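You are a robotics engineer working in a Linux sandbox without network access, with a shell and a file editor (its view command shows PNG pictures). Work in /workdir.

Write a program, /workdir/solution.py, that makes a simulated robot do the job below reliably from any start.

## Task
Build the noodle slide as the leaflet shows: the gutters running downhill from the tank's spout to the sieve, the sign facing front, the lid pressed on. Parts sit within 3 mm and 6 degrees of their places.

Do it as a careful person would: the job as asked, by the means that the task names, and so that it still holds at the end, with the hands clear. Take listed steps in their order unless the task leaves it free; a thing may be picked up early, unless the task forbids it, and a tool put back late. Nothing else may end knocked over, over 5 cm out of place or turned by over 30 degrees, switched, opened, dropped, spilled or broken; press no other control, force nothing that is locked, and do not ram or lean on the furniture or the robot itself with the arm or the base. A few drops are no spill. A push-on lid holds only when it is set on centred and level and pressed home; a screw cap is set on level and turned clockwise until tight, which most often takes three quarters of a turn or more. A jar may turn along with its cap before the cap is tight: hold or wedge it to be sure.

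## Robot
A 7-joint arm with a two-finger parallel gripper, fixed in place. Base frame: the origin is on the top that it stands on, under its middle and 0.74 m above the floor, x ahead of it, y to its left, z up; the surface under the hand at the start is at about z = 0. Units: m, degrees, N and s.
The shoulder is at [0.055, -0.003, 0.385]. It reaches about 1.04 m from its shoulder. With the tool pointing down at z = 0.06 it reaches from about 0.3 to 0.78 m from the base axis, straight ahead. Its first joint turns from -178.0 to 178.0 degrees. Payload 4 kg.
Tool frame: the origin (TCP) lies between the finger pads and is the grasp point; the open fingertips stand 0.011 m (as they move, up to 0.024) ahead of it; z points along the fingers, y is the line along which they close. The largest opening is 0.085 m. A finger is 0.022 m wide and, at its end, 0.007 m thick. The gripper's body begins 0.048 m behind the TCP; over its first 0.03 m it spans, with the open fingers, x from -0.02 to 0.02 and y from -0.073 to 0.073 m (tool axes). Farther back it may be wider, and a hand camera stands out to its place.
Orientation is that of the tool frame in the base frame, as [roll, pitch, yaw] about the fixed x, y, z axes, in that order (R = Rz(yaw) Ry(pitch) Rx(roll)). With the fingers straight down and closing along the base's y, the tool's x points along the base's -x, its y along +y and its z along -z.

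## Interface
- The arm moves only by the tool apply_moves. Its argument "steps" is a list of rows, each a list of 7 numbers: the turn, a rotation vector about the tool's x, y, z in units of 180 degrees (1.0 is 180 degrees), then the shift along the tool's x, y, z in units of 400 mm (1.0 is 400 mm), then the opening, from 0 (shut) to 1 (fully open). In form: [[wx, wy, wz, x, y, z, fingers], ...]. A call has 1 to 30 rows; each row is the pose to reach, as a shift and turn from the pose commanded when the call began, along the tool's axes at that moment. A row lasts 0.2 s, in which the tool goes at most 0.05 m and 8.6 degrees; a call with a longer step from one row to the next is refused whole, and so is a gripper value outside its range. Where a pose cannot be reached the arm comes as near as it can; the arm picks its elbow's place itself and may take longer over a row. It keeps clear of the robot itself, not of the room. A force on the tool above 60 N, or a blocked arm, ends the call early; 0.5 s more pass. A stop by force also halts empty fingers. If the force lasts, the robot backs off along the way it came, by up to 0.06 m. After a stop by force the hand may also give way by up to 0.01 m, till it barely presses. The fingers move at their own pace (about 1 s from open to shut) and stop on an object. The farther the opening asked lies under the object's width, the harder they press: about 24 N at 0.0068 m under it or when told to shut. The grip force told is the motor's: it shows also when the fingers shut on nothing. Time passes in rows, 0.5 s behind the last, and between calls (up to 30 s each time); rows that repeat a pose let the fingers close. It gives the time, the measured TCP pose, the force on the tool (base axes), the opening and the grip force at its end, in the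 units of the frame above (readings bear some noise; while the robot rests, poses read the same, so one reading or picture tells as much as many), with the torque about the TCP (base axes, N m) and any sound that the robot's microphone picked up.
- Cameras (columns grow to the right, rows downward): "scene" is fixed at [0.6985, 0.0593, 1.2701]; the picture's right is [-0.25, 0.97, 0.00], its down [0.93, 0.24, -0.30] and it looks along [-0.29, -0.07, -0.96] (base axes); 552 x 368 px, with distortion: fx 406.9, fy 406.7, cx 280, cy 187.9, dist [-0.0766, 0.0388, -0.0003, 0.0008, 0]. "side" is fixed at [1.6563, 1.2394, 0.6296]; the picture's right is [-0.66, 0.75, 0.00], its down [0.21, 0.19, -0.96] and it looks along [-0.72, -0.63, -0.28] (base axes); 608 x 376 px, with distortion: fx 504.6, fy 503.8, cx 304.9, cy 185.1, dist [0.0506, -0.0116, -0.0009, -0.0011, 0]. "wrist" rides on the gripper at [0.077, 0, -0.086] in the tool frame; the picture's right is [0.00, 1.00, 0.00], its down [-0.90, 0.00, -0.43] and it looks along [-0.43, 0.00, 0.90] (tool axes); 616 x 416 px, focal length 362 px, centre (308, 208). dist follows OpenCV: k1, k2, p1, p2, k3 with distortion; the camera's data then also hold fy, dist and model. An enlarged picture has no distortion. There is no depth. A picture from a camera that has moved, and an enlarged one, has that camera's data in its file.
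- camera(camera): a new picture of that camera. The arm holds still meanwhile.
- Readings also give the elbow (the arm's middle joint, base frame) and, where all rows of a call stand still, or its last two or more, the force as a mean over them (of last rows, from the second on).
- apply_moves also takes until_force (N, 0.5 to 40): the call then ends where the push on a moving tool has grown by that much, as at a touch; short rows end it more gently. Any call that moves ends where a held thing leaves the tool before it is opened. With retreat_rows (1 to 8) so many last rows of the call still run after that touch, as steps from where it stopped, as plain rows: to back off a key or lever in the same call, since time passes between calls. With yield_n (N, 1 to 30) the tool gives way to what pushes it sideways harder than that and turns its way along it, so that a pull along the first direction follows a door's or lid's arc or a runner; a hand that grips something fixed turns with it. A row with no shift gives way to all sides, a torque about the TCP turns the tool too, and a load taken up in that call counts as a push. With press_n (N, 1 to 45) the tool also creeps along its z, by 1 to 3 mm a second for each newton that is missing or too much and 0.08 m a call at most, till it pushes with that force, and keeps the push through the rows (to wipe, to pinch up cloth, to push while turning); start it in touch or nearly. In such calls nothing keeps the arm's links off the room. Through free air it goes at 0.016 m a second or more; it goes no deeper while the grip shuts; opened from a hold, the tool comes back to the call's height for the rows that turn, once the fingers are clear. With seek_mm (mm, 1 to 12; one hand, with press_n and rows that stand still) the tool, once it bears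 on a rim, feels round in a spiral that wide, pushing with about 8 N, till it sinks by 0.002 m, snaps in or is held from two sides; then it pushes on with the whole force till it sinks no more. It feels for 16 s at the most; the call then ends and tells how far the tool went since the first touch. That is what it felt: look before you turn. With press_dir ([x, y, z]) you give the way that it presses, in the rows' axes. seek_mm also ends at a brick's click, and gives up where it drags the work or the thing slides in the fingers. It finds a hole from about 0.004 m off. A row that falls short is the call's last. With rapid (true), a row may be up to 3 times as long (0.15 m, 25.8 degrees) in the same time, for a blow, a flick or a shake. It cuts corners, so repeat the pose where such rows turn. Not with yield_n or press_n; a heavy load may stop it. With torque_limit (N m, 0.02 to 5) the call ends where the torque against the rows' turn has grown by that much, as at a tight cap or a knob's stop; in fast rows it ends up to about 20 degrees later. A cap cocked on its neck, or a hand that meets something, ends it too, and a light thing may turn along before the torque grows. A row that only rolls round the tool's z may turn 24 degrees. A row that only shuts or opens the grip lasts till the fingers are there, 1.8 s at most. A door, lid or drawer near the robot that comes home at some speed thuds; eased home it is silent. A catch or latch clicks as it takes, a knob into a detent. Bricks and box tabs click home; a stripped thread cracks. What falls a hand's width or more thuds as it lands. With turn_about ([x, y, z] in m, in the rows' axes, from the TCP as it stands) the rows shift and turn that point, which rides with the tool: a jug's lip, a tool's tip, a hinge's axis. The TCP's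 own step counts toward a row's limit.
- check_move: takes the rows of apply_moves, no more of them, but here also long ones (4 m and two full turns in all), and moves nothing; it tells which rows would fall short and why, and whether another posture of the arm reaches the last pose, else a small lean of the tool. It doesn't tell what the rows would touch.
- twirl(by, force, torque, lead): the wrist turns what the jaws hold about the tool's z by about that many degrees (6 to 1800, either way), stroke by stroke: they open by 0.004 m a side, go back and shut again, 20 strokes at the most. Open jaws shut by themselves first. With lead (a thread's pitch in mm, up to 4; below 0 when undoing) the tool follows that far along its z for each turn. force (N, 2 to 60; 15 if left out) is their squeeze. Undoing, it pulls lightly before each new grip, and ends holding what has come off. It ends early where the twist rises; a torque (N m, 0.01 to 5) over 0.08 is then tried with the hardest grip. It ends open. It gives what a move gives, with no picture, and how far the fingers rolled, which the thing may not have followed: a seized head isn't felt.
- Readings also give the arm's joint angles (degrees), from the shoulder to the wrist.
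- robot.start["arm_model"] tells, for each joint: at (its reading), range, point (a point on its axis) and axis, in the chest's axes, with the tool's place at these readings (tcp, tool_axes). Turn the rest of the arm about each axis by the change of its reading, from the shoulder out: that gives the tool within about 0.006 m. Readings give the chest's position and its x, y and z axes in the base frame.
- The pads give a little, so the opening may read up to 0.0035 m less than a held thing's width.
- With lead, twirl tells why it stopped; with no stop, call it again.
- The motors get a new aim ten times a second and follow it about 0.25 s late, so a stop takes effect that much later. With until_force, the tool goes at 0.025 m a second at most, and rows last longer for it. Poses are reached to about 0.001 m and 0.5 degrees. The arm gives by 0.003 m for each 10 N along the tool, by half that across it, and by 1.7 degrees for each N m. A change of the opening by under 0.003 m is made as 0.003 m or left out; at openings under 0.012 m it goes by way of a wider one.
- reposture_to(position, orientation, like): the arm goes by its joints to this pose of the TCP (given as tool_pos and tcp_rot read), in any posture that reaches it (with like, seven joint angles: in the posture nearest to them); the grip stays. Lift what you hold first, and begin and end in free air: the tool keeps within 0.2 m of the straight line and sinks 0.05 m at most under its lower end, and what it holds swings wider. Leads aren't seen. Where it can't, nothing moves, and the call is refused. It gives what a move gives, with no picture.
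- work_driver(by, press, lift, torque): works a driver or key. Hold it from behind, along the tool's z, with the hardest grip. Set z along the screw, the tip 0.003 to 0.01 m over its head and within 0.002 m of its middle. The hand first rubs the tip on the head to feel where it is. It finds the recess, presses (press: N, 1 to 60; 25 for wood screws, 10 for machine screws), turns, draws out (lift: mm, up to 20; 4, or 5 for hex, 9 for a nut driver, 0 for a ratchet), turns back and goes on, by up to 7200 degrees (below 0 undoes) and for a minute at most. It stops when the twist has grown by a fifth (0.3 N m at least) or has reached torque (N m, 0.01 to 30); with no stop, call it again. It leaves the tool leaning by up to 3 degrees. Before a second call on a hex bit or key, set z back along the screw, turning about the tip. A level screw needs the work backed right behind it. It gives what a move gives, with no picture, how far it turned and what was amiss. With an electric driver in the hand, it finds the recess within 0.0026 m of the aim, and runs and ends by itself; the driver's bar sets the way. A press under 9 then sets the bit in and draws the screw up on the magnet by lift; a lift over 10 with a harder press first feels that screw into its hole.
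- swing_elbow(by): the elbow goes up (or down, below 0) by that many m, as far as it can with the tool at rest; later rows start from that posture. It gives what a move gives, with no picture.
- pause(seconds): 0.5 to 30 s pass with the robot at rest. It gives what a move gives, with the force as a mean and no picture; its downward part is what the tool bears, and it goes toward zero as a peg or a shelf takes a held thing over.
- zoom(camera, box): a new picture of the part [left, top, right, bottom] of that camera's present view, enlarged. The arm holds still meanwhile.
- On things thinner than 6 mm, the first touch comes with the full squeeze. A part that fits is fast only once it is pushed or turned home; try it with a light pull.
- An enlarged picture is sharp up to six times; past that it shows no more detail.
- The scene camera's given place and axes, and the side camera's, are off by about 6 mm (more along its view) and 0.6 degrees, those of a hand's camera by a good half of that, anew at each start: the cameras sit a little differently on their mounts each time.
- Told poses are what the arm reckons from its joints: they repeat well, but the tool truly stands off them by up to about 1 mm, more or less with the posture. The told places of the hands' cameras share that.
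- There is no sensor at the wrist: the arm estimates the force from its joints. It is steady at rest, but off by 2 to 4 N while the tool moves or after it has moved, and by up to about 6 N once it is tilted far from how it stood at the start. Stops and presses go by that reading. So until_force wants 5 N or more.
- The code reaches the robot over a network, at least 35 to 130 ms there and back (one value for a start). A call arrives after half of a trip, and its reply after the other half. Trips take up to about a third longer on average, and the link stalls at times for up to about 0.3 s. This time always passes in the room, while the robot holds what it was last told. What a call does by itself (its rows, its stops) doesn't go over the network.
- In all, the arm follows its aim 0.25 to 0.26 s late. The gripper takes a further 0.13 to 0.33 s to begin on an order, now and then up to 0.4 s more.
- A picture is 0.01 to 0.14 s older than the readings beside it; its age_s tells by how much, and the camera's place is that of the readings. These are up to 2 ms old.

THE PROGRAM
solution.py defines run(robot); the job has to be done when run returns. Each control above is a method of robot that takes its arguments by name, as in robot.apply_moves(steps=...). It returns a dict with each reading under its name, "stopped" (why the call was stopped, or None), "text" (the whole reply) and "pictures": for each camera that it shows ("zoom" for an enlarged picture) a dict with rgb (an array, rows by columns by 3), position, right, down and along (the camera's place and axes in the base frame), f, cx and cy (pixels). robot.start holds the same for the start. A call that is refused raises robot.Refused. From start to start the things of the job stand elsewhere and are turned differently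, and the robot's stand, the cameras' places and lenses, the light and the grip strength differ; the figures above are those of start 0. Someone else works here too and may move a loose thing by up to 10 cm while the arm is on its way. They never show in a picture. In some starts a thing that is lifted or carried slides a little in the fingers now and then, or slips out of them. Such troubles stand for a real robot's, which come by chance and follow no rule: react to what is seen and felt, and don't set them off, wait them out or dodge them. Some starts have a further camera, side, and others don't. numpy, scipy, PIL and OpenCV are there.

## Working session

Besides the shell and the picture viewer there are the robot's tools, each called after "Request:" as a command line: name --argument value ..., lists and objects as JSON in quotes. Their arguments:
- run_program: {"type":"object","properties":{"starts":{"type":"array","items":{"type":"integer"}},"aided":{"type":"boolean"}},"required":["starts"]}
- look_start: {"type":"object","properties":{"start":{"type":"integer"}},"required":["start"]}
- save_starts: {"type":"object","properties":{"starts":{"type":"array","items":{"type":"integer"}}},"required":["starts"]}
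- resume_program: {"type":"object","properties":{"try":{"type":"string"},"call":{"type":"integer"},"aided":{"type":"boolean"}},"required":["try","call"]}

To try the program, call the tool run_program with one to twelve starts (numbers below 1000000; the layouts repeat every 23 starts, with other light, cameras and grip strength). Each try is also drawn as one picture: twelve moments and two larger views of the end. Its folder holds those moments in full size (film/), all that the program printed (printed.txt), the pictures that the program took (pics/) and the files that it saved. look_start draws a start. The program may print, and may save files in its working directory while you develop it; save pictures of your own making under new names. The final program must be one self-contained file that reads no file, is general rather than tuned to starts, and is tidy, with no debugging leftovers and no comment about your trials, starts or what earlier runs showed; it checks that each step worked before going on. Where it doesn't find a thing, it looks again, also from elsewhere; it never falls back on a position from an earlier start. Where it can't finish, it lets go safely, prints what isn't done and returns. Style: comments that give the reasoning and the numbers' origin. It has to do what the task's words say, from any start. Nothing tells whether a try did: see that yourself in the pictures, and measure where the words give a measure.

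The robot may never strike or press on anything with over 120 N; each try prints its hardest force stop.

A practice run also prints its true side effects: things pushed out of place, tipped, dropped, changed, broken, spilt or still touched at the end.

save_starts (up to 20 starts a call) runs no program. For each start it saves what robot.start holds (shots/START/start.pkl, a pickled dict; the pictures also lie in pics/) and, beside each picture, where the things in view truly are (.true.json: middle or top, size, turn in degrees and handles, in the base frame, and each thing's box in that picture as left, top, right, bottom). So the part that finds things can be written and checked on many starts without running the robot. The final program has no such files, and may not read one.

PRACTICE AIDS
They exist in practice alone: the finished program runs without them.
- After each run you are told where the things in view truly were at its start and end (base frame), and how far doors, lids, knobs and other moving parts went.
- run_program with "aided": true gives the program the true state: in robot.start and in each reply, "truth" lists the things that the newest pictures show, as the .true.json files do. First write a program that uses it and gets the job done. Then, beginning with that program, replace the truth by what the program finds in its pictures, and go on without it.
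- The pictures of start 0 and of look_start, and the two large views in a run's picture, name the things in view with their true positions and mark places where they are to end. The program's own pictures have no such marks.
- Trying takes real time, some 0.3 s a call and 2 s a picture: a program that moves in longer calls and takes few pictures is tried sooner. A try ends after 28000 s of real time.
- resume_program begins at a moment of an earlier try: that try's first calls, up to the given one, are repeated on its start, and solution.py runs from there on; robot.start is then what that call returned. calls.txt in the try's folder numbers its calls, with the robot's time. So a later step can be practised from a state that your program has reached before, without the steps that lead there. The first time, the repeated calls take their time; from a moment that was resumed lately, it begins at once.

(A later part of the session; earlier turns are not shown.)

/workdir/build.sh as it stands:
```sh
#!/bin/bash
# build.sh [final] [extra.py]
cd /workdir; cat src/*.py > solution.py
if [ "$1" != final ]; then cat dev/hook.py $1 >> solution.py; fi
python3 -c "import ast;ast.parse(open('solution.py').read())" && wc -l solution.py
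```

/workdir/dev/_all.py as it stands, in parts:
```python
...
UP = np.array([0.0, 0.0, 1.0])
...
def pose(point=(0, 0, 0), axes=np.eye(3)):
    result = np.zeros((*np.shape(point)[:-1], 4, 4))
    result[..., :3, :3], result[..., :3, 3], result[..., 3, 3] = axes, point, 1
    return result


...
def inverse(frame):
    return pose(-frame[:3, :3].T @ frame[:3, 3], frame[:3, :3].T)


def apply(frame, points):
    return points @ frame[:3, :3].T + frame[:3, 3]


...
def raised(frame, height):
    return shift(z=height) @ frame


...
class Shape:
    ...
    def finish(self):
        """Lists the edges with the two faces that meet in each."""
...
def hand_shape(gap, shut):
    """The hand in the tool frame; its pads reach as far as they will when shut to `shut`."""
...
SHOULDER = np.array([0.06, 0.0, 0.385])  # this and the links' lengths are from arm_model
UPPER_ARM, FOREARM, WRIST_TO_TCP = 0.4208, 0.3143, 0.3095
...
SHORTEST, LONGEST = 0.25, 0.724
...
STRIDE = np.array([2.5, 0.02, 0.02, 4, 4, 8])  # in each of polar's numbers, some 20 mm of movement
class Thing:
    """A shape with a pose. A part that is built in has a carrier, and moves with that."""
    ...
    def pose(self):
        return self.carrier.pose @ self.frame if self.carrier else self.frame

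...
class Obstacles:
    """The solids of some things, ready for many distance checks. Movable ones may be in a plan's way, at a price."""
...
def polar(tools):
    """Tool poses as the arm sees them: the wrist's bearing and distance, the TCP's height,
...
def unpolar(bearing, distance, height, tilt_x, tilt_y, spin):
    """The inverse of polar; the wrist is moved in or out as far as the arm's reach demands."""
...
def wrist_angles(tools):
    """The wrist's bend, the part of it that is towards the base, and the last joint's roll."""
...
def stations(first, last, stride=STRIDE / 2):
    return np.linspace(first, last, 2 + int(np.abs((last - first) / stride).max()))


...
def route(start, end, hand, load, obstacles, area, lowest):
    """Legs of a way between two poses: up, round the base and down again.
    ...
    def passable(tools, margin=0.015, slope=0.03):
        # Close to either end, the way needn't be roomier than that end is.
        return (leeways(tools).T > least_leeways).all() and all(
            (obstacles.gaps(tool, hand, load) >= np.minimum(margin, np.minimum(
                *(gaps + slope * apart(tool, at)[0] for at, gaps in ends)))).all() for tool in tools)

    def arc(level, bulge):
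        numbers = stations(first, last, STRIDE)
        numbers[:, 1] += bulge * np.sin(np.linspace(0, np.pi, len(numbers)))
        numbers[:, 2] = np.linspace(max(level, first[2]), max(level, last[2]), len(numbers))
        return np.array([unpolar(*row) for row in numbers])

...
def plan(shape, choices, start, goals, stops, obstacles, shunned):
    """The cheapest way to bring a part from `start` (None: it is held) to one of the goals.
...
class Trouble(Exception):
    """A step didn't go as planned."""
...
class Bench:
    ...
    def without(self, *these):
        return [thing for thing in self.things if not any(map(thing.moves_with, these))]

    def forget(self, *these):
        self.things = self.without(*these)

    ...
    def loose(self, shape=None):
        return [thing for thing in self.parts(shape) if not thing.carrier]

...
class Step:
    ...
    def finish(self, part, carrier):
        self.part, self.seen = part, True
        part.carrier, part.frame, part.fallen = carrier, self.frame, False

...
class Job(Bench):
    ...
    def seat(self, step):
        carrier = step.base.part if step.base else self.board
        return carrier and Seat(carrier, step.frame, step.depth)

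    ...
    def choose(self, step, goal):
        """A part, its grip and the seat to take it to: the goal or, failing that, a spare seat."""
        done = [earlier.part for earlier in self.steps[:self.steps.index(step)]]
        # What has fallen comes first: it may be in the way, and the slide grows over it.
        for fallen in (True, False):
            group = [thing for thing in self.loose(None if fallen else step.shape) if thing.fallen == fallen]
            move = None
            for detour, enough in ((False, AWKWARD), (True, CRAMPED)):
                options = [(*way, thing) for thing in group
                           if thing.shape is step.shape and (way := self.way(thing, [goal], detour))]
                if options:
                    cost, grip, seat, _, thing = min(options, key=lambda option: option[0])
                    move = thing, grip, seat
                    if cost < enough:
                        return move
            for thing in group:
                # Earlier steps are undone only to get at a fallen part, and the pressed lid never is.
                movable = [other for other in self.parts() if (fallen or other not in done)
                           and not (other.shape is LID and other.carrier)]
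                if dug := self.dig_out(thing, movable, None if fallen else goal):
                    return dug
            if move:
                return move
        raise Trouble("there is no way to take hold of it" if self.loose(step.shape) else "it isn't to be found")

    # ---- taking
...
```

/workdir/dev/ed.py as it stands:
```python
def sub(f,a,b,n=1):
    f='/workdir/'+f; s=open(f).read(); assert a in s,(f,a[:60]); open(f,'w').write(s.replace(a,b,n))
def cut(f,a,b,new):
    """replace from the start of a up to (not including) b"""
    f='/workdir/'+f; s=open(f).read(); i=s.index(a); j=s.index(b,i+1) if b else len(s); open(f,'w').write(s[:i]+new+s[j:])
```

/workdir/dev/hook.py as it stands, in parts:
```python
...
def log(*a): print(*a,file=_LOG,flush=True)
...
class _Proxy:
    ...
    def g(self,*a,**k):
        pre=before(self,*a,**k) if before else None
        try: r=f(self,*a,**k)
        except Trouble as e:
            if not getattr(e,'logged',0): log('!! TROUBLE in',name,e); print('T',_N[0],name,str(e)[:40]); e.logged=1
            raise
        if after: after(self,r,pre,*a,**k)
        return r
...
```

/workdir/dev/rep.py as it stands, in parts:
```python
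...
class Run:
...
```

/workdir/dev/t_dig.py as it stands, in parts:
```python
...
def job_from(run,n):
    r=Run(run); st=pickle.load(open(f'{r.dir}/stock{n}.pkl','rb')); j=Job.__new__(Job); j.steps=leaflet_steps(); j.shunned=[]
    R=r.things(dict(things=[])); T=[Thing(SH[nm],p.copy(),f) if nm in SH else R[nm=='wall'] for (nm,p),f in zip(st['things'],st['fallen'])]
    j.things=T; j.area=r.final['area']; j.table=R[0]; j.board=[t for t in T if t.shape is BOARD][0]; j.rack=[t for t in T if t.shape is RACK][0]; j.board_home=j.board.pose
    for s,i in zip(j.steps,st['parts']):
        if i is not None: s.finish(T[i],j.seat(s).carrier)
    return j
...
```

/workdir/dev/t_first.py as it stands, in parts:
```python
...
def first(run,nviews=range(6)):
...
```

```bash
cd /workdir && sed -n 110,235p src/c_space.py
```

```text
    return np.stack([np.degrees(bearing), np.hypot(wrist[..., 0], wrist[..., 1]), tools[..., 2, 3],
                     np.degrees(tilt[..., 0]), np.degrees(tilt[..., 1]), spin], -1)


def unpolar(bearing, distance, height, tilt_x, tilt_y, spin):
    """The inverse of polar; the wrist is moved in or out as far as the arm's reach demands."""
    tool = (turn("z", bearing) @ nudge(np.radians([0, 0, 0, tilt_x, tilt_y, 0]))
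            @ turn("z", spin) @ turn("x", 180))
    rise = height - WRIST_TO_TCP * tool[2, 2] - SHOULDER[2]
    distance = np.clip(distance, *np.sqrt(np.maximum(np.square([SHORTEST, LONGEST]) - rise ** 2, 0.01)))
    wrist = SHOULDER + apply(turn("z", bearing), np.array([distance, 0, rise]))
    return pose(wrist + WRIST_TO_TCP * tool[:3, 2], tool[:3, :3])


def wrist_angles(tools):
    """The wrist's bend, the part of it that is towards the base, and the last joint's roll."""
    elbow, wrist = elbow_and_wrist(tools)
    forearm, (x, y, z) = unit(wrist - elbow), np.moveaxis(tools[..., :3, :3], -1, 0)
    hinge, ahead = np.cross(forearm, z), (forearm * z).sum(-1)
    return np.degrees([np.arctan2(np.linalg.norm(hinge, axis=-1), ahead),
                       np.arctan2((hinge * unit(np.cross(UP, wrist - SHOULDER))).sum(-1), ahead),
                       np.arctan2((hinge * x).sum(-1), -(hinge * y).sum(-1))])


def leeways(tools):
    """How far the arm is from its limits: in its stretch (mm), the wrist's two stops and its roll.

    One of those stops is the straight wrist: passing it, the wrist may flip over.
    """
    span = np.linalg.norm(elbow_and_wrist(tools)[1] - SHOULDER, axis=-1)
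    (bend, inward, roll), spin = wrist_angles(tools), polar(tools)[..., 5]
    roll = np.maximum(np.abs(spin), np.abs(spin + wrap(roll - spin)))
    return np.array([np.minimum(span - SHORTEST, LONGEST - span) / MM, MOST_BEND - bend, inward,
                     MOST_ROLL - roll])


def strain(tools):
    """A cost for awkward tool poses, infinite for those out of reach."""
    stretch, _, inward, roll = spare = leeways(tools)
    bearing, _, _, tilt_x, tilt_y, spin = np.moveaxis(np.abs(polar(tools)), -1, 0)
    # Some 45 degrees before the roll's end, the arm starts to swing its elbow sideways.
    cost = (np.hypot(tilt_x, tilt_y) / 40 + tilt_x / 80 + spin / 300 + np.maximum(48 - roll, 0) / 12
            + np.maximum(20 - inward, 0) / 20 + np.maximum(30 - stretch, 0) / 30)
    # Right at a limit, a pose may turn out to be beyond it once the part's true seat in the hand is known.
    cost = cost + 8 * np.clip(1 - spare.min(0) / 8, 0, 1)
    return np.where((spare.min(0) > 0) & (bearing < 135), cost, np.inf)


def line(start, end, step=0.01):
    """Poses from `start` to `end`, about `step` or 2 degrees apart, without the first."""
    distance, angle = apart(start, end)
    count = 1 + int(max(distance / step, angle / 2))
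    return [between(start, end, share) for share in np.linspace(0, 1, count + 1)[1:]]


def stations(first, last, stride=STRIDE / 2):
    return np.linspace(first, last, 2 + int(np.abs((last - first) / stride).max()))


def wander(first, last, passable):
    """The corners of a way between two polar poses: trees of random moves grow from both till they meet."""
    def clear(point):
        return passable(unpolar(*point)[None])

    def grow(tree, target):
        way = tree[np.linalg.norm(([way[-1] for way in tree] - target) / STRIDE, axis=1).argmin()]
        ways = [way + [point] for point in itertools.takewhile(clear, stations(way[-1], target)[1:])]
        tree += ways
        return ways[-1] if ways else way

    low, high = np.minimum(first, last) - 6 * STRIDE, np.maximum(first, last) + 6 * STRIDE
    high[2], trees, random = 0.6, ([[first]], [[last]]), np.random.default_rng(0)
    for order in (1, -1) * 300:
        ours, theirs = trees[::order]
        way = grow(ours, random.uniform(low, high))
        rest = grow(theirs, way[-1])
        if np.allclose(way[-1], rest[-1]):
            corners = (way + rest[-2::-1])[::order]
            for at in range(len(corners) - 2, 0, -1):
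                if all(map(clear, stations(corners[at - 1], corners[at + 1]))):
                    del corners[at]
            return corners
    return None


def route(start, end, hand, load, obstacles, area, lowest):
    """Legs of a way between two poses: up, round the base and down again.

    Takes the lowest such way that keeps 25 mm clear, or else 12 mm; failing that, any way round.
    A load is kept away from the table's open edges, over which it could fall.
    """
    def passable(tools, margin=0.015, slope=0.03):
        # Close to either end, the way needn't be roomier than that end is.
        return (leeways(tools).T > least_leeways).all() and all(
            (obstacles.gaps(tool, hand, load) >= np.minimum(margin, np.minimum(
                *(gaps + slope * apart(tool, at)[0] for at, gaps in ends)))).all() for tool in tools)

    def arc(level, bulge):
        numbers = stations(first, last, STRIDE)
        numbers[:, 1] += bulge * np.sin(np.linspace(0, np.pi, len(numbers)))
        numbers[:, 2] = np.linspace(max(level, first[2]), max(level, last[2]), len(numbers))
        return np.array([unpolar(*row) for row in numbers])

    def risk(bulge):
        x, y, _ = (arc(0, bulge) @ load.pose)[:, :3, 3].T
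        to_edge = np.min([area[1, 0] - x, y - area[0, 1], area[1, 1] - y], 0)
        return 2.5 * np.maximum(0.18 - to_edge, 0).mean()

    first, last = polar(start), polar(end)
    ends = [(tool, obstacles.gaps(tool, hand, load) - MM) for tool in (start, end)]
    least_leeways = np.minimum(leeways(np.array([start, end])).min(1), 0) - 1
    bulges = {bulge: 0.5 * abs(bulge) + (risk(bulge) if load else 0)
              for bulge in (0, 0.04, -0.04, 0.08, -0.08, -0.13, 0.16)}
    levels = np.arange(max(min(first[2], last[2]), lowest), 0.64, 0.03)
    ways = sorted(itertools.product(levels, bulges), key=lambda way: way[0] + bulges[way[1]])
    for margin, way in itertools.product((0.025, 0.012), ways):
        tools = arc(*way)
        passed = [*tools[1:-1], *line(start, tools[0], 0.02), *line(end, tools[-1], 0.02)]
        if passable(np.array(passed), margin, 4 * margin):
            return [line(start, tools[0]), list(tools[1:]), line(tools[-1], end)]
    corners = wander(first, last, passable)
    return corners and [[unpolar(*row) for row in stations(a, b)] for a, b in zip(corners, corners[1:])]
```

```bash
cd /workdir && cat > dev/t_risk.py <<'E'
import re,sys,glob,numpy as np,collections
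R=collections.defaultdict(list)
for d in [d for a in sys.argv[1:] for d in sorted(glob.glob(f'runs/{a}*'))]:
    cur=None; last=None
    for l in open(d+'/log.txt'):
        m=re.match(r' PUT (.*) on ',l)
        if m: cur=[m.group(1).split('-')[-1],[]]; R[cur[0]].append(cur[1])
        m=re.match(r'  #\d+ t=([\d.]+) n=(\d+) (\{.*\})? \[(.*?)\]',l)
        if m:
            p=np.array(eval(m.group(4)))
            if cur and last is not None and not m.group(3):
                for s in np.linspace(0,1,int(m.group(2))):
                    x,y,z=last+(p-last)*s; e=min(.59-x,y+.72,.64-y); cur[1].append(.3*np.exp(-e/(.02+.3*z)) if e>0 else 1)
            last=p
        if 'camera' in l: cur=None
tot=[]
for k,v in R.items():
    m=[np.mean(x) for x in v if x]; tot+=m; print(k,len(m),'mean %.3f max %.3f'%(np.mean(m),np.max(m)))
print('all %.3f'%np.mean(tot))
E
python dev/t_risk.py 022 021; grep -h -B1 -A0 "TROUBLE.*\(slipped\|left the tool\)" runs/02[0-2]*/log.txt runs/01[89]*/log.txt | grep "#" | cut -c1-90
```

```text
cup 32 mean 0.022 max 0.054
tub 14 mean 0.016 max 0.061
sieve 13 mean 0.017 max 0.042
ring pole 89 mean 0.027 max 0.113
gutter 55 mean 0.031 max 0.101
tank 9 mean 0.031 max 0.060
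sign 15 mean 0.038 max 0.151
lid 8 mean 0.094 max 0.114
all 0.029
  #48 t=109.2 n=3  [0.4105, 0.0696, 0.099] F [0.2, -0.5, -0.4] gap 0.0 q [ 10  42  -1 115 
  #226 t=447.9 n=3  [0.4566, 0.1162, 0.0999] F [-0.3, 1.7, 0.4] gap 0.0 q [ 13  42  -4 113
  #388 t=736.7 n=7  [0.3102, 0.1154, 0.1635] F [-1.6, -0.1, 0.5] gap 0.0 q [ 41  46  17 10
  #507 t=944.1 n=3  [0.3661, -0.0269, 0.368] F [0.3, 0.5, 0.0] gap 0.0 q [  5   2  10 112 
  #741 t=1368.3 n=3  [0.1847, -0.1448, 0.3118] F [0.5, -0.5, -1.1] gap 0.0 q [-23 -11  22 
  #134 t=256.3 n=3  [0.319, 0.1162, 0.0993] F [0.1, 2.2, 1.1] gap 0.0 q [ 25  42  -2 122  
  #199 t=389.9 n=3  [0.2782, 0.3916, 0.1435] F [-0.1, 2.0, 1.6] gap 0.0 q [ 52  49 -14  87
  #274 t=527.7 n=3  [0.0741, 0.3764, 0.2612] F [0.3, 0.4, 0.7] gap 0.0 q [ 93  30 -15 102 
  #378 t=735.5 n=3  [0.226, 0.5677, 0.2109] F [0.2, 0.0, -0.2] gap 0.0 q [73 54 -3 57  4 7
  #602 t=1156.7 n=3  [0.1758, -0.3418, 0.1403] F [-1.4, 0.2, -0.1] gap 0.0 q [-70  46   3 
  #742 t=1436.8 n=3  [0.3467, -0.4618, 0.1371] F [-1.0, 0.4, 0.9] gap 0.0 q [-54  49   7  
  #47 t=108.0 n=3  [0.3413, -0.0096, 0.0998] F [-1.2, 0.4, -0.4] gap 0.0 q [  6  42  13 12
  #353 t=671.5 n=3  [0.3435, 0.4893, 0.1503] F [-0.2, 1.2, -2.0] gap 0.0 q [ 54  56 -13  6
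  #398 t=756.3 n=16  [0.3939, 0.3671, 0.1196] F [-1.9, -0.5, -2.1] gap 0.0 q [ 33  61  11 
  #499 t=949.7 n=8  [0.2856, 0.1189, 0.1735] F [2.1, -2.4, -1.2] gap 0.0 q [ 31  38   4 11
  #594 t=1127.6 n=3  [0.1392, 0.3923, 0.3111] F [-0.5, -0.7, -4.3] gap 0.0 q [ 72  30 -14 
  #696 t=1311.6 n=3  [0.3501, 0.1131, 0.4077] F [-0.3, 0.4, -0.5] gap 0.0 q [ 14   1  -7 1
  #231 t=463.2 n=20  [0.3714, 0.3396, 0.1115] F [-0.1, 0.0, 0.2] gap 0.0 q [ 48  44   1 10
  #331 t=632.8 n=3  [0.2747, 0.2482, 0.1968] F [-0.4, 0.6, 0.4] gap 0.0 q [ 35  31 -10 113
  #421 t=800.1 n=3  [0.1392, 0.3921, 0.2343] F [0.0, -0.5, -0.6] gap 0.0 q [82 35  3 95  2
  #511 t=963.0 n=3  [0.2836, -0.1422, 0.3111] F [-0.6, -0.9, -0.9] gap 0.0 q [  8   0  42 
  #655 t=1226.1 n=3  [0.3723, 0.0479, 0.2323] F [0.3, 0.0, -1.5] gap 0.0 q [  7  17  -2 12
  #424 t=778.5 n=23  [0.3302, -0.5111, 0.2516] F [-1.5, 0.2, -1.9] gap 0.0216 q [-48  46  
  #142 t=294.6 n=20  [0.3665, 0.3575, 0.11] F [-1.2, 0.0, 1.0] gap 0.0 q [ 49  45   1 102 
  #64 t=135.0 n=12  [0.4226, 0.0867, 0.0993] F [0.1, 0.2, 0.1] gap 0.0168 q [  7  48 -10 1
  #482 t=939.0 n=5  [0.0346, 0.4893, 0.1127] F [-0.4, 0.2, -0.6] gap 0.0177 q [ 82  57 -15
  #630 t=1244.6 n=9  [0.2012, 0.2701, 0.3836] F [2.3, 0.1, 1.3] gap 0.0472 q [ 35   3 -28 
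  #721 t=1455.0 n=9  [0.1403, 0.334, 0.3632] F [1.5, -2.0, 7.2] gap 0.0496 q [ 60  16 -32 
```

```bash
cd /workdir && cat src/a_head.py && grep -n "unpolar" src/*.py dev/hook.py dev/t_*.py | cut -c1-150
```

```text
"""Builds the noodle slide in the leaflet's order.

Every part has a small mesh model. The hand camera finds a part by its colours
and then fits the model's edges to the pictures: on the table, in the fingers
and in its place. A planner picks a grip that is clear of everything both where
the part is and where it goes. Lengths are in metres unless a comment says mm.
"""
import contextlib
import functools
import heapq
import itertools

import cv2
import numpy as np
from scipy.spatial.transform import Rotation

MM = 0.001
UP = np.array([0.0, 0.0, 1.0])


# ---------------------------------------------------------------- rigid poses

def pose(point=(0, 0, 0), axes=np.eye(3)):
    result = np.zeros((*np.shape(point)[:-1], 4, 4))
    result[..., :3, :3], result[..., :3, 3], result[..., 3, 3] = axes, point, 1
    return result


def shift(x=0.0, y=0.0, z=0.0):
    return pose((x, y, z))


def turn(axis, degrees):
    first, second = {"x": (1, 2), "y": (2, 0), "z": (0, 1)}[axis]
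    result, sine = np.eye(4), np.sin(np.radians(degrees))
    result[first, first] = result[second, second] = np.cos(np.radians(degrees))
    result[second, first], result[first, second] = sine, -sine
    return result


def inverse(frame):
    return pose(-frame[:3, :3].T @ frame[:3, 3], frame[:3, :3].T)


def apply(frame, points):
    return points @ frame[:3, :3].T + frame[:3, 3]


def nudge(vector):
    """The pose of a small shift and rotation vector; or the poses, for rows of them."""
    return pose(vector[..., :3], Rotation.from_rotvec(vector[..., 3:]).as_matrix())


def twist(frame):
    return np.r_[frame[:3, 3], Rotation.from_matrix(frame[:3, :3]).as_rotvec()]


def apart(a, b):
    """Distance and angle in degrees between two poses."""
    step = twist(inverse(a) @ b)
    return np.linalg.norm(step[:3]), np.degrees(np.linalg.norm(step[3:]))


def between(a, b, share):
    return a @ nudge(twist(inverse(a) @ b) * share)


def lean(frame):
    """The angle in degrees between a frame's z and the vertical."""
    return np.degrees(np.arccos(np.clip(frame[2, 2], -1, 1)))


def raised(frame, height):
    return shift(z=height) @ frame


def unit(vectors):
    return vectors / np.maximum(np.linalg.norm(vectors, axis=-1, keepdims=True), 1e-12)


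def wrap(degrees):
    return (degrees + 180) % 360 - 180


src/c_space.py:114:def unpolar(bearing, distance, height, tilt_x, tilt_y, spin):
src/c_space.py:172:        return passable(unpolar(*point)[None])
src/c_space.py:211:        return np.array([unpolar(*row) for row in numbers])
src/c_space.py:231:    return corners and [[unpolar(*row) for row in stations(a, b)] for a, b in zip(corners, corners[1:])]
src/h_arm.py:104:            self.run_route(unpolar(bearing, distance, 0.48, *angles), things, area)
src/h_arm.py:106:        tool = unpolar(bearing, 0.4, 0.52, 0, 0, 0)
src/i_bench.py:5:# Tool poses, as for unpolar, whose pictures together cover the table from right to left.
src/i_bench.py:85:            tool = unpolar(*numbers + aside)
src/i_bench.py:87:                tool = unpolar(*numbers)
dev/t_choose.py:15:        r1=route(unpolar(0,.38,.45,0,0,0),a@shift(z=-HOVER),g.hand,None,Obstacles(j.things),j.area,0)
dev/t_choose.py:18:        r3=route(b@shift(z=-HOVER),unpolar(0,.38,.45,0,0,0),g.hand,None,Obstacles(j.things),j.area,0.44)
dev/t_dig.py:20:        r1=route(unpolar(0,.38,.45,0,0,0),a@shift(z=-HOVER),g.hand,None,Obstacles(j.things),j.area,0)
dev/t_motion.py:7:def unpolar(v):
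dev/t_motion.py:23:            Ts=[unpolar(a+(v-a)*k/n) for k in range(n+1)]
dev/t_plan.py:16:    W=world(n); board=[t for t in W if t.shape is BOARD][0]; done=[]; tool=unpolar(0,.4,.45,0,0,0); print('start',n,len(W))
```

```bash
cd /workdir && cat src/d_grips.py; cat dev/t_dig.py
```

```text
# ---------------------------------------------------------------------- grips

TOUCH = 0.5 * MM  # a smaller gap counts as a touch
HOVER = 0.075  # backed off this far, the hand has its grasp point mid-picture
# The corners of the camera, the wrist and the fingertips: one of them is first to meet the table.
HAND_CORNERS = np.array([[103, 0, -77], [-59, 0, -79], [10, 0, 20], [-10, 0, 20]]) * MM
LENS = np.array([77, 0, -86]) * MM  # along x, it sees from 4 degrees to -55 degrees off the tool's z


class Grip:
    """The tool's pose in a part's frame, with the part's width and the opening to come in with (mm)."""

    def __init__(self, frame, width, opening, cost=0.0):
        self.pose, self.width, self.opening, self.cost = frame, width, opening, cost

    @property
    def hand(self):
        return hand_shape(self.opening, round(self.width))


def pinches(point, width, depth, headings, pitches, rolls=(0,), margins=(9, 4), cost=0.0):
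    """Grips from above at `point`, which lies `depth` behind the fingertips.

    The heading is the camera's side; the pitch turns the hand about its closing line.
    """
    result = []
    for heading, pitch, roll, margin in itertools.product(headings, pitches, rolls, margins):
        frame = (at_mm(*point) @ turn("z", heading) @ turn("x", 180 + roll) @ turn("y", pitch)
                 @ at_mm(z=depth - fingertip(width)))
        extra = abs(roll) / 15 + (margins[0] - margin) / 6
        result.append(Grip(frame, width, round(min(width + 2 * margin, 85)), cost + extra))
    return result


def top_grips(shape):
    """Grips for a part that stands upright, without those that its symmetry gives."""
    slight = (0, -8, 8, -16, 16, -24, 24, -32, 32)
    steep = slight + (-45, 45, -60, 60, -75, 75, -90, 90)
    if shape is CUP:
        return pinches((0, 0, 33), 49, 15, [0], steep)
    if shape is TANK:
        # With the spout on the camera's side, the tank's turn can be seen in the hand.
        return [grip for heading in range(-180, 180, 15) for grip in pinches(
            (0, 0, 62), 56, 16, [heading], steep, cost=max(abs(heading) - 40, 0) / 40)]
    if shape is LID:
        return [grip for depth in (5, 3) for grip in pinches(
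            (0, 0, 20), 17.8, depth, [0], slight, cost=(5 - depth) / 4)]
    if shape in (TUB, SIEVE):
        # Both are wider than the hand opens, so it pinches the wall; the sieve's is 10 mm deep.
        radius, width, height, depths = (52.4, 5.2, 26, [10]) if shape is TUB else (53.7, 4.1, 32, [4, 2])
        return [grip for depth in depths for grip in pinches(
            (radius, 0, height), width, depth, (90, -90), slight, margins=(7, 4), cost=(depths[0] - depth) / 4)]
    if shape is GUTTER:
        # Taken a little towards the camera's end, that end stays in the picture.
        return [grip for side in (1, -1) for grip in pinches(
            apply(GUTTER_RIM, np.array([side * 12 * MM, 0, 0])) / MM, 44, 15, [90 - side * 90], slight,
            rolls=(0, -8, 8, -16, 16, -24, 24), margins=(7, 3))]
    if shape is SIGN:
        # It stands close beside the highest gutter; held by its very top, the hand stays above that.
        tops = [grip for depth in (11, 7, 3) for grip in pinches(
            (0, 0, 165), 39.8, depth, [90], range(-24, 25, 4), cost=(11 - depth) / 10)]
        sites = itertools.product(((152, 0), (120, 0.3), (90, 0.6)), (14, 6, 3), ((39.8, 90), (11.7, 0)))
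        return tops + [grip for (height, cost), depth, (width, heading) in sites for grip in pinches(
            (0, 0, height), width, depth, [heading], range(-105, 106, 15), cost=cost + (14 - depth) / 20)]
    return [grip for depth in (16, 9) for grip in pinches(
        (0, 0, shape.height / MM - TENON - 17), 29, depth, range(0, 90, 15), steep, cost=(16 - depth) / 10)]


def side_grips(shape):
    """Grips from all sides, for a part that has fallen over."""
    walls = []
    if shape is GUTTER:  # across the channel, or by the foot
        sites = [((x, 0, 37 - x / 11), 44, [8], (0, 180), abs(x) / 40 - 0.3) for x in (-66, -40, -12, 12, 40, 66)]
        sites += [((0, y, z), 34, (8, 2), (90, 270), 0.3) for y in (-10, 0, 10) for z in (3, 6)]
        sites += [((0, 0, 8), 34, [6], (0, 180), 0.3)]
        # With no room on both sides, it is pinched by one wall; a side wall leans out by 13 degrees there.
        frames = [GUTTER_RIM @ at_mm(x) @ turn("z", side) @ turn("x", -13) @ at_mm(y=20)
                  for x in (-40, 0, 40) for side in (0, 180)] + [GUTTER_RIM @ at_mm(-81, 0, -5) @ turn("z", 90)]
        walls = [Grip(frame @ grip.pose, grip.width, grip.opening, grip.cost) for frame in frames for grip in pinches(
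            (0, 0, 0), 5.3, 4, (0, 180), range(-60, 61, 15), margins=(5, 3), cost=3)]
    elif shape is LID:  # by the knob, or across the disc
        sites = [((0, 0, 20), 17.8, [4], [0], 0)] + [((0, 0, z), 57.8, (8, 4), [0], 1) for z in (9.5, 14)]
    elif shape is SIEVE:  # across its bottom
        sites = [((0, 0, 5), 77, (8, 4), [0], 1)]
    elif shape is CUP:
        sites = [((0, 0, height), 49, (12, 6), [0], 0) for height in (14, 24, 34)]
    elif shape is TANK:
        sites = [((0, 0, height), 56, (12, 6), range(0, 360, 15), 0) for height in (48, 62)]
    elif shape.turns == 4:  # held far from its middle, a lying pole may swing in the fingers
        middle = shape.height / MM / 2
        sites = [((0, 0, middle + lever), 29, (10, 5), range(0, 90, 15), lever / 60)
                 for lever in np.arange(0, middle - 22, 30)]
    else:
        sites = []
    return walls + [grip for point, width, depths, headings, cost in sites for depth in depths for grip in pinches(
        point, width, depth, headings, range(-180, 180, 15), cost=0.3 + cost + (depths[0] - depth) / 10)]


@functools.cache
def grips(shape, upright):
    """The grips for which the open hand can slide over the part without touching it."""
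    part = Obstacles([Thing(shape)])
    return [grip for grip in top_grips(shape) + ([] if upright else side_grips(shape))
            if all(part.part_gaps(grip.hand, grip.pose @ shift(z=-back))[0] > TOUCH
                   for back in (0, 0.02, 0.045, HOVER))]


def either_end_up(shape, frame):
    """A pole's two ends are alike, so it has two poses where any other part has one."""
    return [frame, frame @ shift(z=shape.height) @ turn("x", 180)] if shape.turns == 4 else [frame]


@functools.cache
def symmetries(shape):
    """The turns that bring a part onto itself; for a round part, one every 15 degrees."""
    count = shape.turns or 24
    return np.array([end @ turn("z", 360 * step / count)
                     for end in either_end_up(shape, np.eye(4)) for step in range(count)])


def nearest_alike(shape, frame, reference):
    """Of the poses that look like `frame`, the one turned most like `reference`."""
    frame = max(either_end_up(shape, frame), key=lambda end: end[:3, 2] @ reference[:3, 2])
    step = inverse(frame) @ reference
    angle = np.degrees(np.arctan2(step[1, 0] - step[0, 1], step[0, 0] + step[1, 1]))
    return frame @ turn("z", round(angle * shape.turns / 360) * 360 / shape.turns if shape.turns else angle)


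def reach(tools, seat):
    """The strain at these grasp poses and on the way in; infinite where the hand is in the table."""
    tilts = np.degrees(np.arccos(np.clip(-tools[..., 2, 2], -1, 1)))
    above = (tools[..., 2, :3] @ HAND_CORNERS.T).min(-1) + tools[..., 2, 3] > 0
    above &= tilts < seat.most_tilt
    costs = np.full(above.shape, np.inf)
    if above.any():
        costs[above] = np.maximum(strain(tools[above]), strain(tools[above] @ shift(z=-HOVER)))
    return costs + seat.tilt_cost * np.maximum(tilts - 20, 0)


def room(tool, grip, obstacles):
    """How close the hand comes to each thing on its way in to `tool`, and up from there."""
    gaps, back = 0.02, tool @ shift(z=-HOVER)
    for frame in (tool, tool @ shift(z=-0.02), tool @ shift(z=-0.045), back, raised(tool, 0.03),
                  raised(tool, 0.08), raised(back, 0.08)):
        gaps = np.minimum(gaps, obstacles.gaps(frame, grip.hand))
        if np.isinf(obstacles.prices[gaps < TOUCH]).any():
            break
    return gaps


def crowding(tool, grip, obstacles):
    gaps = room(tool, grip, obstacles)
    return np.where(gaps < TOUCH, obstacles.prices, 3 * (1 - gaps / 0.02) ** 3).sum()


def overhead(shape, frame, obstacles):
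    """For each thing, whether a part would run into it on its way up from `frame`."""
    at_rest, *lifted = (obstacles.part_gaps(shape, raised(frame, height)) for height in np.arange(5) * 0.02)
    return np.min(lifted, 0) < np.minimum(at_rest, 0) - 3 * MM


def hidden(point, tool, obstacles):
    """1 if the point is outside the hand camera's picture, 0.4 if it is behind something, else 0."""
    x, _, z = apply(inverse(tool), point) - LENS
    if not -52 < np.degrees(np.arctan2(x, z)) < 1:
        return 1.0
    sight = np.linspace(apply(tool, LENS), point, 25)[:-2]
    return 0.4 * (obstacles.distances(sight, 0.01)[0].min(initial=1) < 3 * MM)


class Seat:
    """A place for a part: what carries it, where in that thing's frame, and how deep it goes in (mm).

    A part that is let go leaning comes to rest in another seat, `rest`.
    """

    def __init__(self, carrier, frame, depth=0, cost=0.0, rest=None):
        self.carrier, self.frame, self.depth, self.cost = carrier, frame, depth, cost
        self.rest = rest or self
        self.most_tilt = 38 if carrier.shape is TANK and depth else 107  # the lid is pressed from above
        # Over the board, a tilted hand brings the arm down among the poles.
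        self.tilt_cost = 0.1 if carrier.shape is BOARD else 0.0

    @property
    def pose(self):
        return self.carrier.pose @ self.frame


def plan(shape, choices, start, goals, stops, obstacles, shunned):
    """The cheapest way to bring a part from `start` (None: it is held) to one of the goals.

    It may be put down at up to two of the stops for a new grip. Returns the cost, the first grip, the
    first seat and the part's turn in that seat; or None. Reach is cheap to judge and clearance is
    not, so clearance is worked out only along the way that is best on what is known so far.
    """
    seats = [Seat(Thing(shape), np.eye(4) if start is None else start, cost=np.inf), *goals, *stops]
    arrived = [seat in goals for seat in seats]
    rests = [seats.index(seat if seat in goals else seat.rest) for seat in seats]
    seat_costs, grip_costs = (np.array([each.cost for each in group]) for group in (seats, choices))
    holds = symmetries(shape) @ np.array([grip.pose for grip in choices])[:, None]
    costs = np.array([reach(seat.pose @ holds, seat) for seat in seats])  # by seat, grip and symmetry
    known = np.zeros(costs.shape, bool)
    if start is None:
        costs[0], known[0] = 0, True
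    least = costs.min(2)
    while True:
        # Backwards from the goals: for each grip the best seat, then for each seat the best grip.
        ahead, tables = np.full(len(seats), np.inf), []
        for _ in range(3 if stops else 1):
            putting = least + (np.where(arrived, 0, ahead) + seat_costs)[:, None]
            taking = least[rests] + grip_costs + putting.min(0)
            ahead = taking.min(1)
            tables.append((taking.argmin(1), putting.argmin(0)))
        if ahead[0] == np.inf:
            return None
        at, way = 0, []
        for best_grip, best_seat in reversed(tables):
            if not arrived[at]:
                which = best_grip[at]
                way += [(row, which, costs[row, which].argmin()) for row in (rests[at], best_seat[which])]
                at = best_seat[which]
        if all(known[entry] for entry in way):
            (_, which, first), (at, _, second) = way[:2]
            grip = Grip(holds[which, first], choices[which].width, choices[which].opening)
            return ahead[0], grip, seats[at], symmetries(shape)[second] @ inverse(symmetries(shape)[first])
        at, which, variant = entry = next(entry for entry in way if not known[entry])
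        if not known[at].any():
            costs[at] += obstacles.prices[overhead(shape, seats[at].pose, obstacles)].sum()
            least[at] = costs[at].min(1)
        part, tool = seats[at].pose @ symmetries(shape)[variant], seats[at].pose @ holds[which, variant]
        costs[entry] += crowding(tool, choices[which], obstacles) + 1.5 * sum(
            distance < 0.04 and angle < 25 for distance, angle in (apart(tool, other) for other in shunned))
        # The camera has to see the part and, above all, the end of it that goes into a seat.
        costs[entry] += 3 * hidden(apply(part, shape.centre), tool, obstacles)
        costs[entry] += 6 * (seats[at].depth == TENON) * hidden(apply(part, 0.03 * UP), tool, obstacles)
        known[entry], least[at, which] = True, costs[at, which].min()
from rep import *
import _all
def job_from(run,n):
    r=Run(run); st=pickle.load(open(f'{r.dir}/stock{n}.pkl','rb')); j=Job.__new__(Job); j.steps=leaflet_steps(); j.shunned=[]
    R=r.things(dict(things=[])); T=[Thing(SH[nm],p.copy(),f) if nm in SH else R[nm=='wall'] for (nm,p),f in zip(st['things'],st['fallen'])]
    j.things=T; j.area=r.final['area']; j.table=R[0]; j.board=[t for t in T if t.shape is BOARD][0]; j.rack=[t for t in T if t.shape is RACK][0]; j.board_home=j.board.pose
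    for s,i in zip(j.steps,st['parts']):
        if i is not None: s.finish(T[i],j.seat(s).carrier)
    return j
def play(j,moves=8):
    for _ in range(moves):
        step=next((s for s in j.steps if not s.part),None)
        if not step: return
        t0=time.time(); goal=j.seat(step)
        try: th,g,seat=j.choose(step,goal)
        except Trouble as e: print('  NONE',e,f'{time.time()-t0:.0f}s'); return
        for o in j.steps:
            if o.part is th: o.undo()
        a=th.pose@g.pose; c,_,seat,var=plan(th.shape,[g],None,[seat],[],Obstacles(j.without(th)),[]); b=seat.pose@var@g.pose
        r1=route(unpolar(0,.38,.45,0,0,0),a@shift(z=-HOVER),g.hand,None,Obstacles(j.things),j.area,0)
        r2=route(raised(a,.03),raised(b,.043),hand_shape(round(g.width),round(g.width)),Thing(th.shape,inverse(g.pose)),Obstacles(j.without(th)),j.area,0)
        print(f'  step {j.steps.index(step)}: {th.shape.name} {th.middle.round(2)} f{th.fallen:d} -> {seat.carrier.shape.name}/{lean(seat.pose):.0f} {seat.pose[:3,3].round(2)} w{g.width:.0f} {180-lean(a):.0f}>{180-lean(b):.0f} c{c:.1f}',bool(r1),bool(r2),f'{time.time()-t0:.0f}s',flush=True)
        th.pose=seat.rest.pose; th.fallen=False
        if seat is goal: step.finish(th,goal.carrier)
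if __name__=='__main__':
    j=job_from(sys.argv[1],sys.argv[2]); play(j,int(sys.argv[3]))
```

```bash
cd /workdir && export OMP_NUM_THREADS=1 OPENBLAS_NUM_THREADS=1; cp dev/_all.py /tmp/old_all.py; python - <<'E'
import sys; sys.path.insert(0,'dev')
from ed import *
f='src/c_space.py'
cut(f,'def unpolar(','def wrist_angles(','''def unpolar(numbers):
    """The inverse of polar; the wrist is moved in or out as far as the arm's reach demands."""
    numbers = np.asarray(numbers, float)
    bearing, tilt, spin = (Rotation.from_rotvec(vector, degrees=True) for vector in (
        numbers[..., :1] * UP, numbers[..., 3:] * [1, 1, 0], numbers[..., 5:] * UP))
    axes = (bearing * tilt * spin).as_matrix() * [1, -1, -1]
    rise = numbers[..., 2] - WRIST_TO_TCP * axes[..., 2, 2] - SHOULDER[2]
    limits = (np.sqrt(np.maximum(span ** 2 - rise ** 2, 0.01)) for span in (SHORTEST, LONGEST))
    wrist = SHOULDER + bearing.apply(np.stack([np.clip(numbers[..., 1], *limits), 0 * rise, rise], -1))
    return pose(wrist + WRIST_TO_TCP * axes[..., 2], axes)


''')
sub(f,'passable(unpolar(*point)[None])','passable(unpolar([point]))')
sub(f,'''    Takes the lowest such way that keeps 25 mm clear, or else 12 mm; failing that, any way round.
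    A load is kept away from the table's open edges, over which it could fall.
''','''    Takes the best such way that keeps 25 mm clear, or else 12 mm; failing that, any way round.
''')
cut(f,'    def arc(level, bulge):','    first, last = polar(start)','''    def arc(level, bulge, climb):
        """At this level, wider by `bulge` half way; `climb` is the share of it on which it is still rising."""
        shares = np.linspace(0, 1, max(len(stations(first, last, STRIDE)), 25 * bool(climb)))
        numbers = first + shares[:, None] * (last - first)
        numbers[:, 1] += bulge * np.sin(np.pi * shares)
        rise = np.linspace(max(level, first[2]), max(level, last[2]), len(shares)) - first[2]
        numbers[:, 2] = first[2] + rise * np.interp(shares, (0, climb), (0, 1))
        return unpolar(numbers)

    def cost(way):
        """Low and direct is best. A load is carried where a fall couldn't take it out of reach,
        over the table's open edges or up to the robot's base: things bounce about a third of their fall."""
        level, bulge, climb = way
        if not load:
            return level + 0.5 * abs(bulge) + climb
        x, y, z = path = (np.r_[[start], arc(*way), [end]] @ load.pose @ [*load.shape.centre, 1])[:, :3].T
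        room = np.min([area[1, 0] - x, y - area[0, 1], area[1, 1] - y, np.hypot(x, y) - 0.15], 0)
        risks, lengths = np.exp(-room / (0.02 + np.abs(z) / 3)), np.linalg.norm(np.diff(path), axis=0)
        return level + 0.5 * abs(bulge) + 0.1 * climb + 3 * (risks[1:] + risks[:-1]) @ lengths

''')
cut(f,'    bulges = {bulge:','    for margin, way','''    levels = np.arange(max(min(first[2], last[2]), lowest), 0.64, 0.03)
    ways = sorted(itertools.product(levels, (0, 0.04, -0.04, 0.08, -0.08, -0.13, 0.16), (0, 0.4)[:1 + bool(load)]),
                  key=cost)
''')
sub(f,'''            return level + 0.5 * abs(bulge) + climb
''','''            return level + 0.5 * abs(bulge)
''')
sub(f,'[[unpolar(*row) for row in stations(a, b)] for a, b in zip(corners, corners[1:])]','[list(unpolar(stations(a, b))) for a, b in zip(corners, corners[1:])]')
f='src/h_arm.py'
sub(f,'unpolar(bearing, distance, 0.48, *angles)','unpolar([bearing, distance, 0.48, *angles])')
sub(f,'unpolar(bearing, 0.4, 0.52, 0, 0, 0)','unpolar([bearing, 0.4, 0.52, 0, 0, 0])')
f='src/i_bench.py'
sub(f,'unpolar(*numbers + aside)','unpolar(numbers + aside)'); sub(f,'unpolar(*numbers)','unpolar(numbers)')
f='src/j_job.py'
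sub(f,'''        raise Trouble("there is no way to take hold of it" if self.loose(step.shape) else "it isn't to be found")
''','''        if not self.loose(step.shape):
            raise Trouble("it isn't to be found")
        self.forget(*self.loose(step.shape))  # it may not be what it seems, or not lie as it seems
        raise Trouble("there is no way to take hold of it")
''')
E
sed -i 's/unpolar(0,.38,.45,0,0,0)/unpolar([0,.38,.45,0,0,0])/g' dev/t_choose.py dev/t_dig.py; sed -i 's/unpolar(0,.4,.45,0,0,0)/unpolar([0,.4,.45,0,0,0])/' dev/t_plan.py
cat > dev/t_route.py <<'E'
from t_dig import *
sys.path.insert(0,'/tmp'); import old_all as O
def pr(legs,load):
    P=np.array([(t@load.pose@[*load.shape.centre,1])[:3] for l in legs for t in l]); L=np.linalg.norm(np.diff(P,axis=0),axis=1); x,y,z=P[1:].T
    e=np.min([.59-x,y+.72,.64-y],0); p=np.where(e>0,.3*np.exp(-e/(.02+.3*z)),1); return f'p {(p*L).sum()/L.sum():.3f} len {L.sum():.2f} top {z.max():.2f} rmin {np.hypot(x,y).min():.2f}',(p*L).sum()/L.sum()
for run in sys.argv[1:]:
    r=Run(run); n=min(int(f.split('stock')[-1][:-4]) for f in glob.glob(r.dir+'/stock*.pkl')); j=job_from(run,n); A=[]
    for _ in range(24):
        step=next((s for s in j.steps if not s.part),None)
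        if not step: break
        goal=j.seat(step); th,g,seat=j.choose(step,goal)
        a=th.pose@g.pose; c,_,seat,var=plan(th.shape,[g],None,[seat],[],Obstacles(j.without(th)),[]); b=seat.pose@var@g.pose
        load=Thing(th.shape,inverse(g.pose)); args=raised(a,.03),raised(b,.043),hand_shape(round(g.width),round(g.width)),load,Obstacles(j.without(th)),j.area,0
        t0=time.time(); new=route(*args); t1=time.time(); old=O.route(*args); t2=time.time(); (s0,p0),(s1,p1)=pr(old,load),pr(new,load); A.append((p0,p1))
        if abs(p0-p1)>.004 or t1-t0>2: print(th.shape.name,s0,f'{t2-t1:.1f}s','|',s1,f'{t1-t0:.1f}s')
        th.pose=seat.rest.pose
        if seat is goal: step.finish(th,goal.carrier)
    print(run,np.mean(A,0))
E
python dev/t_route.py 023_start48 023_start51
```

```text
2-ring pole p 0.021 len 0.36 top 0.12 rmin 0.39 0.0s | p 0.017 len 0.34 top 0.12 rmin 0.39 0.1s
5-ring pole p 0.013 len 0.79 top 0.33 rmin 0.24 0.4s | p 0.027 len 0.95 top 0.27 rmin 0.24 0.4s
gutter p 0.080 len 0.69 top 0.22 rmin 0.33 0.4s | p 0.037 len 0.63 top 0.23 rmin 0.32 0.6s
gutter p 0.028 len 0.66 top 0.26 rmin 0.24 0.3s | p 0.022 len 0.57 top 0.26 rmin 0.24 0.6s
gutter p 0.020 len 0.64 top 0.32 rmin 0.24 0.5s | p 0.015 len 0.54 top 0.32 rmin 0.24 1.0s
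sign p 0.073 len 1.50 top 0.28 rmin 0.31 6.0s | p 0.054 len 1.39 top 0.10 rmin 0.32 0.5s
sign p 0.040 len 1.30 top 0.32 rmin 0.30 0.7s | p 0.024 len 1.08 top 0.32 rmin 0.30 1.1s
lid p 0.116 len 1.12 top 0.40 rmin 0.29 0.9s | p 0.063 len 0.91 top 0.40 rmin 0.29 0.7s
023_start48 [0.028 0.021]
cup p 0.041 len 0.77 top 0.09 rmin 0.34 0.1s | p 0.023 len 0.81 top 0.14 rmin 0.34 0.2s
1-ring pole p 0.017 len 0.79 top 0.16 rmin 0.25 0.2s | p 0.008 len 0.73 top 0.16 rmin 0.25 0.3s
gutter p 0.061 len 0.50 top 0.26 rmin 0.40 0.2s | p 0.065 len 0.43 top 0.26 rmin 0.40 0.5s
gutter p 0.046 len 0.66 top 0.30 rmin 0.40 0.2s | p 0.039 len 0.65 top 0.30 rmin 0.39 0.4s
tank p 0.066 len 0.96 top 0.35 rmin 0.41 0.5s | p 0.053 len 0.81 top 0.35 rmin 0.41 0.3s
lid p 0.096 len 0.63 top 0.40 rmin 0.43 0.5s | p 0.050 len 0.53 top 0.40 rmin 0.40 0.5s
023_start51 [0.0351 0.0305]
```

```bash
cd /workdir && ./build.sh && python -c "import ast;ast.parse(open('solution.py').read())"
```

```text
2224 solution.py
```

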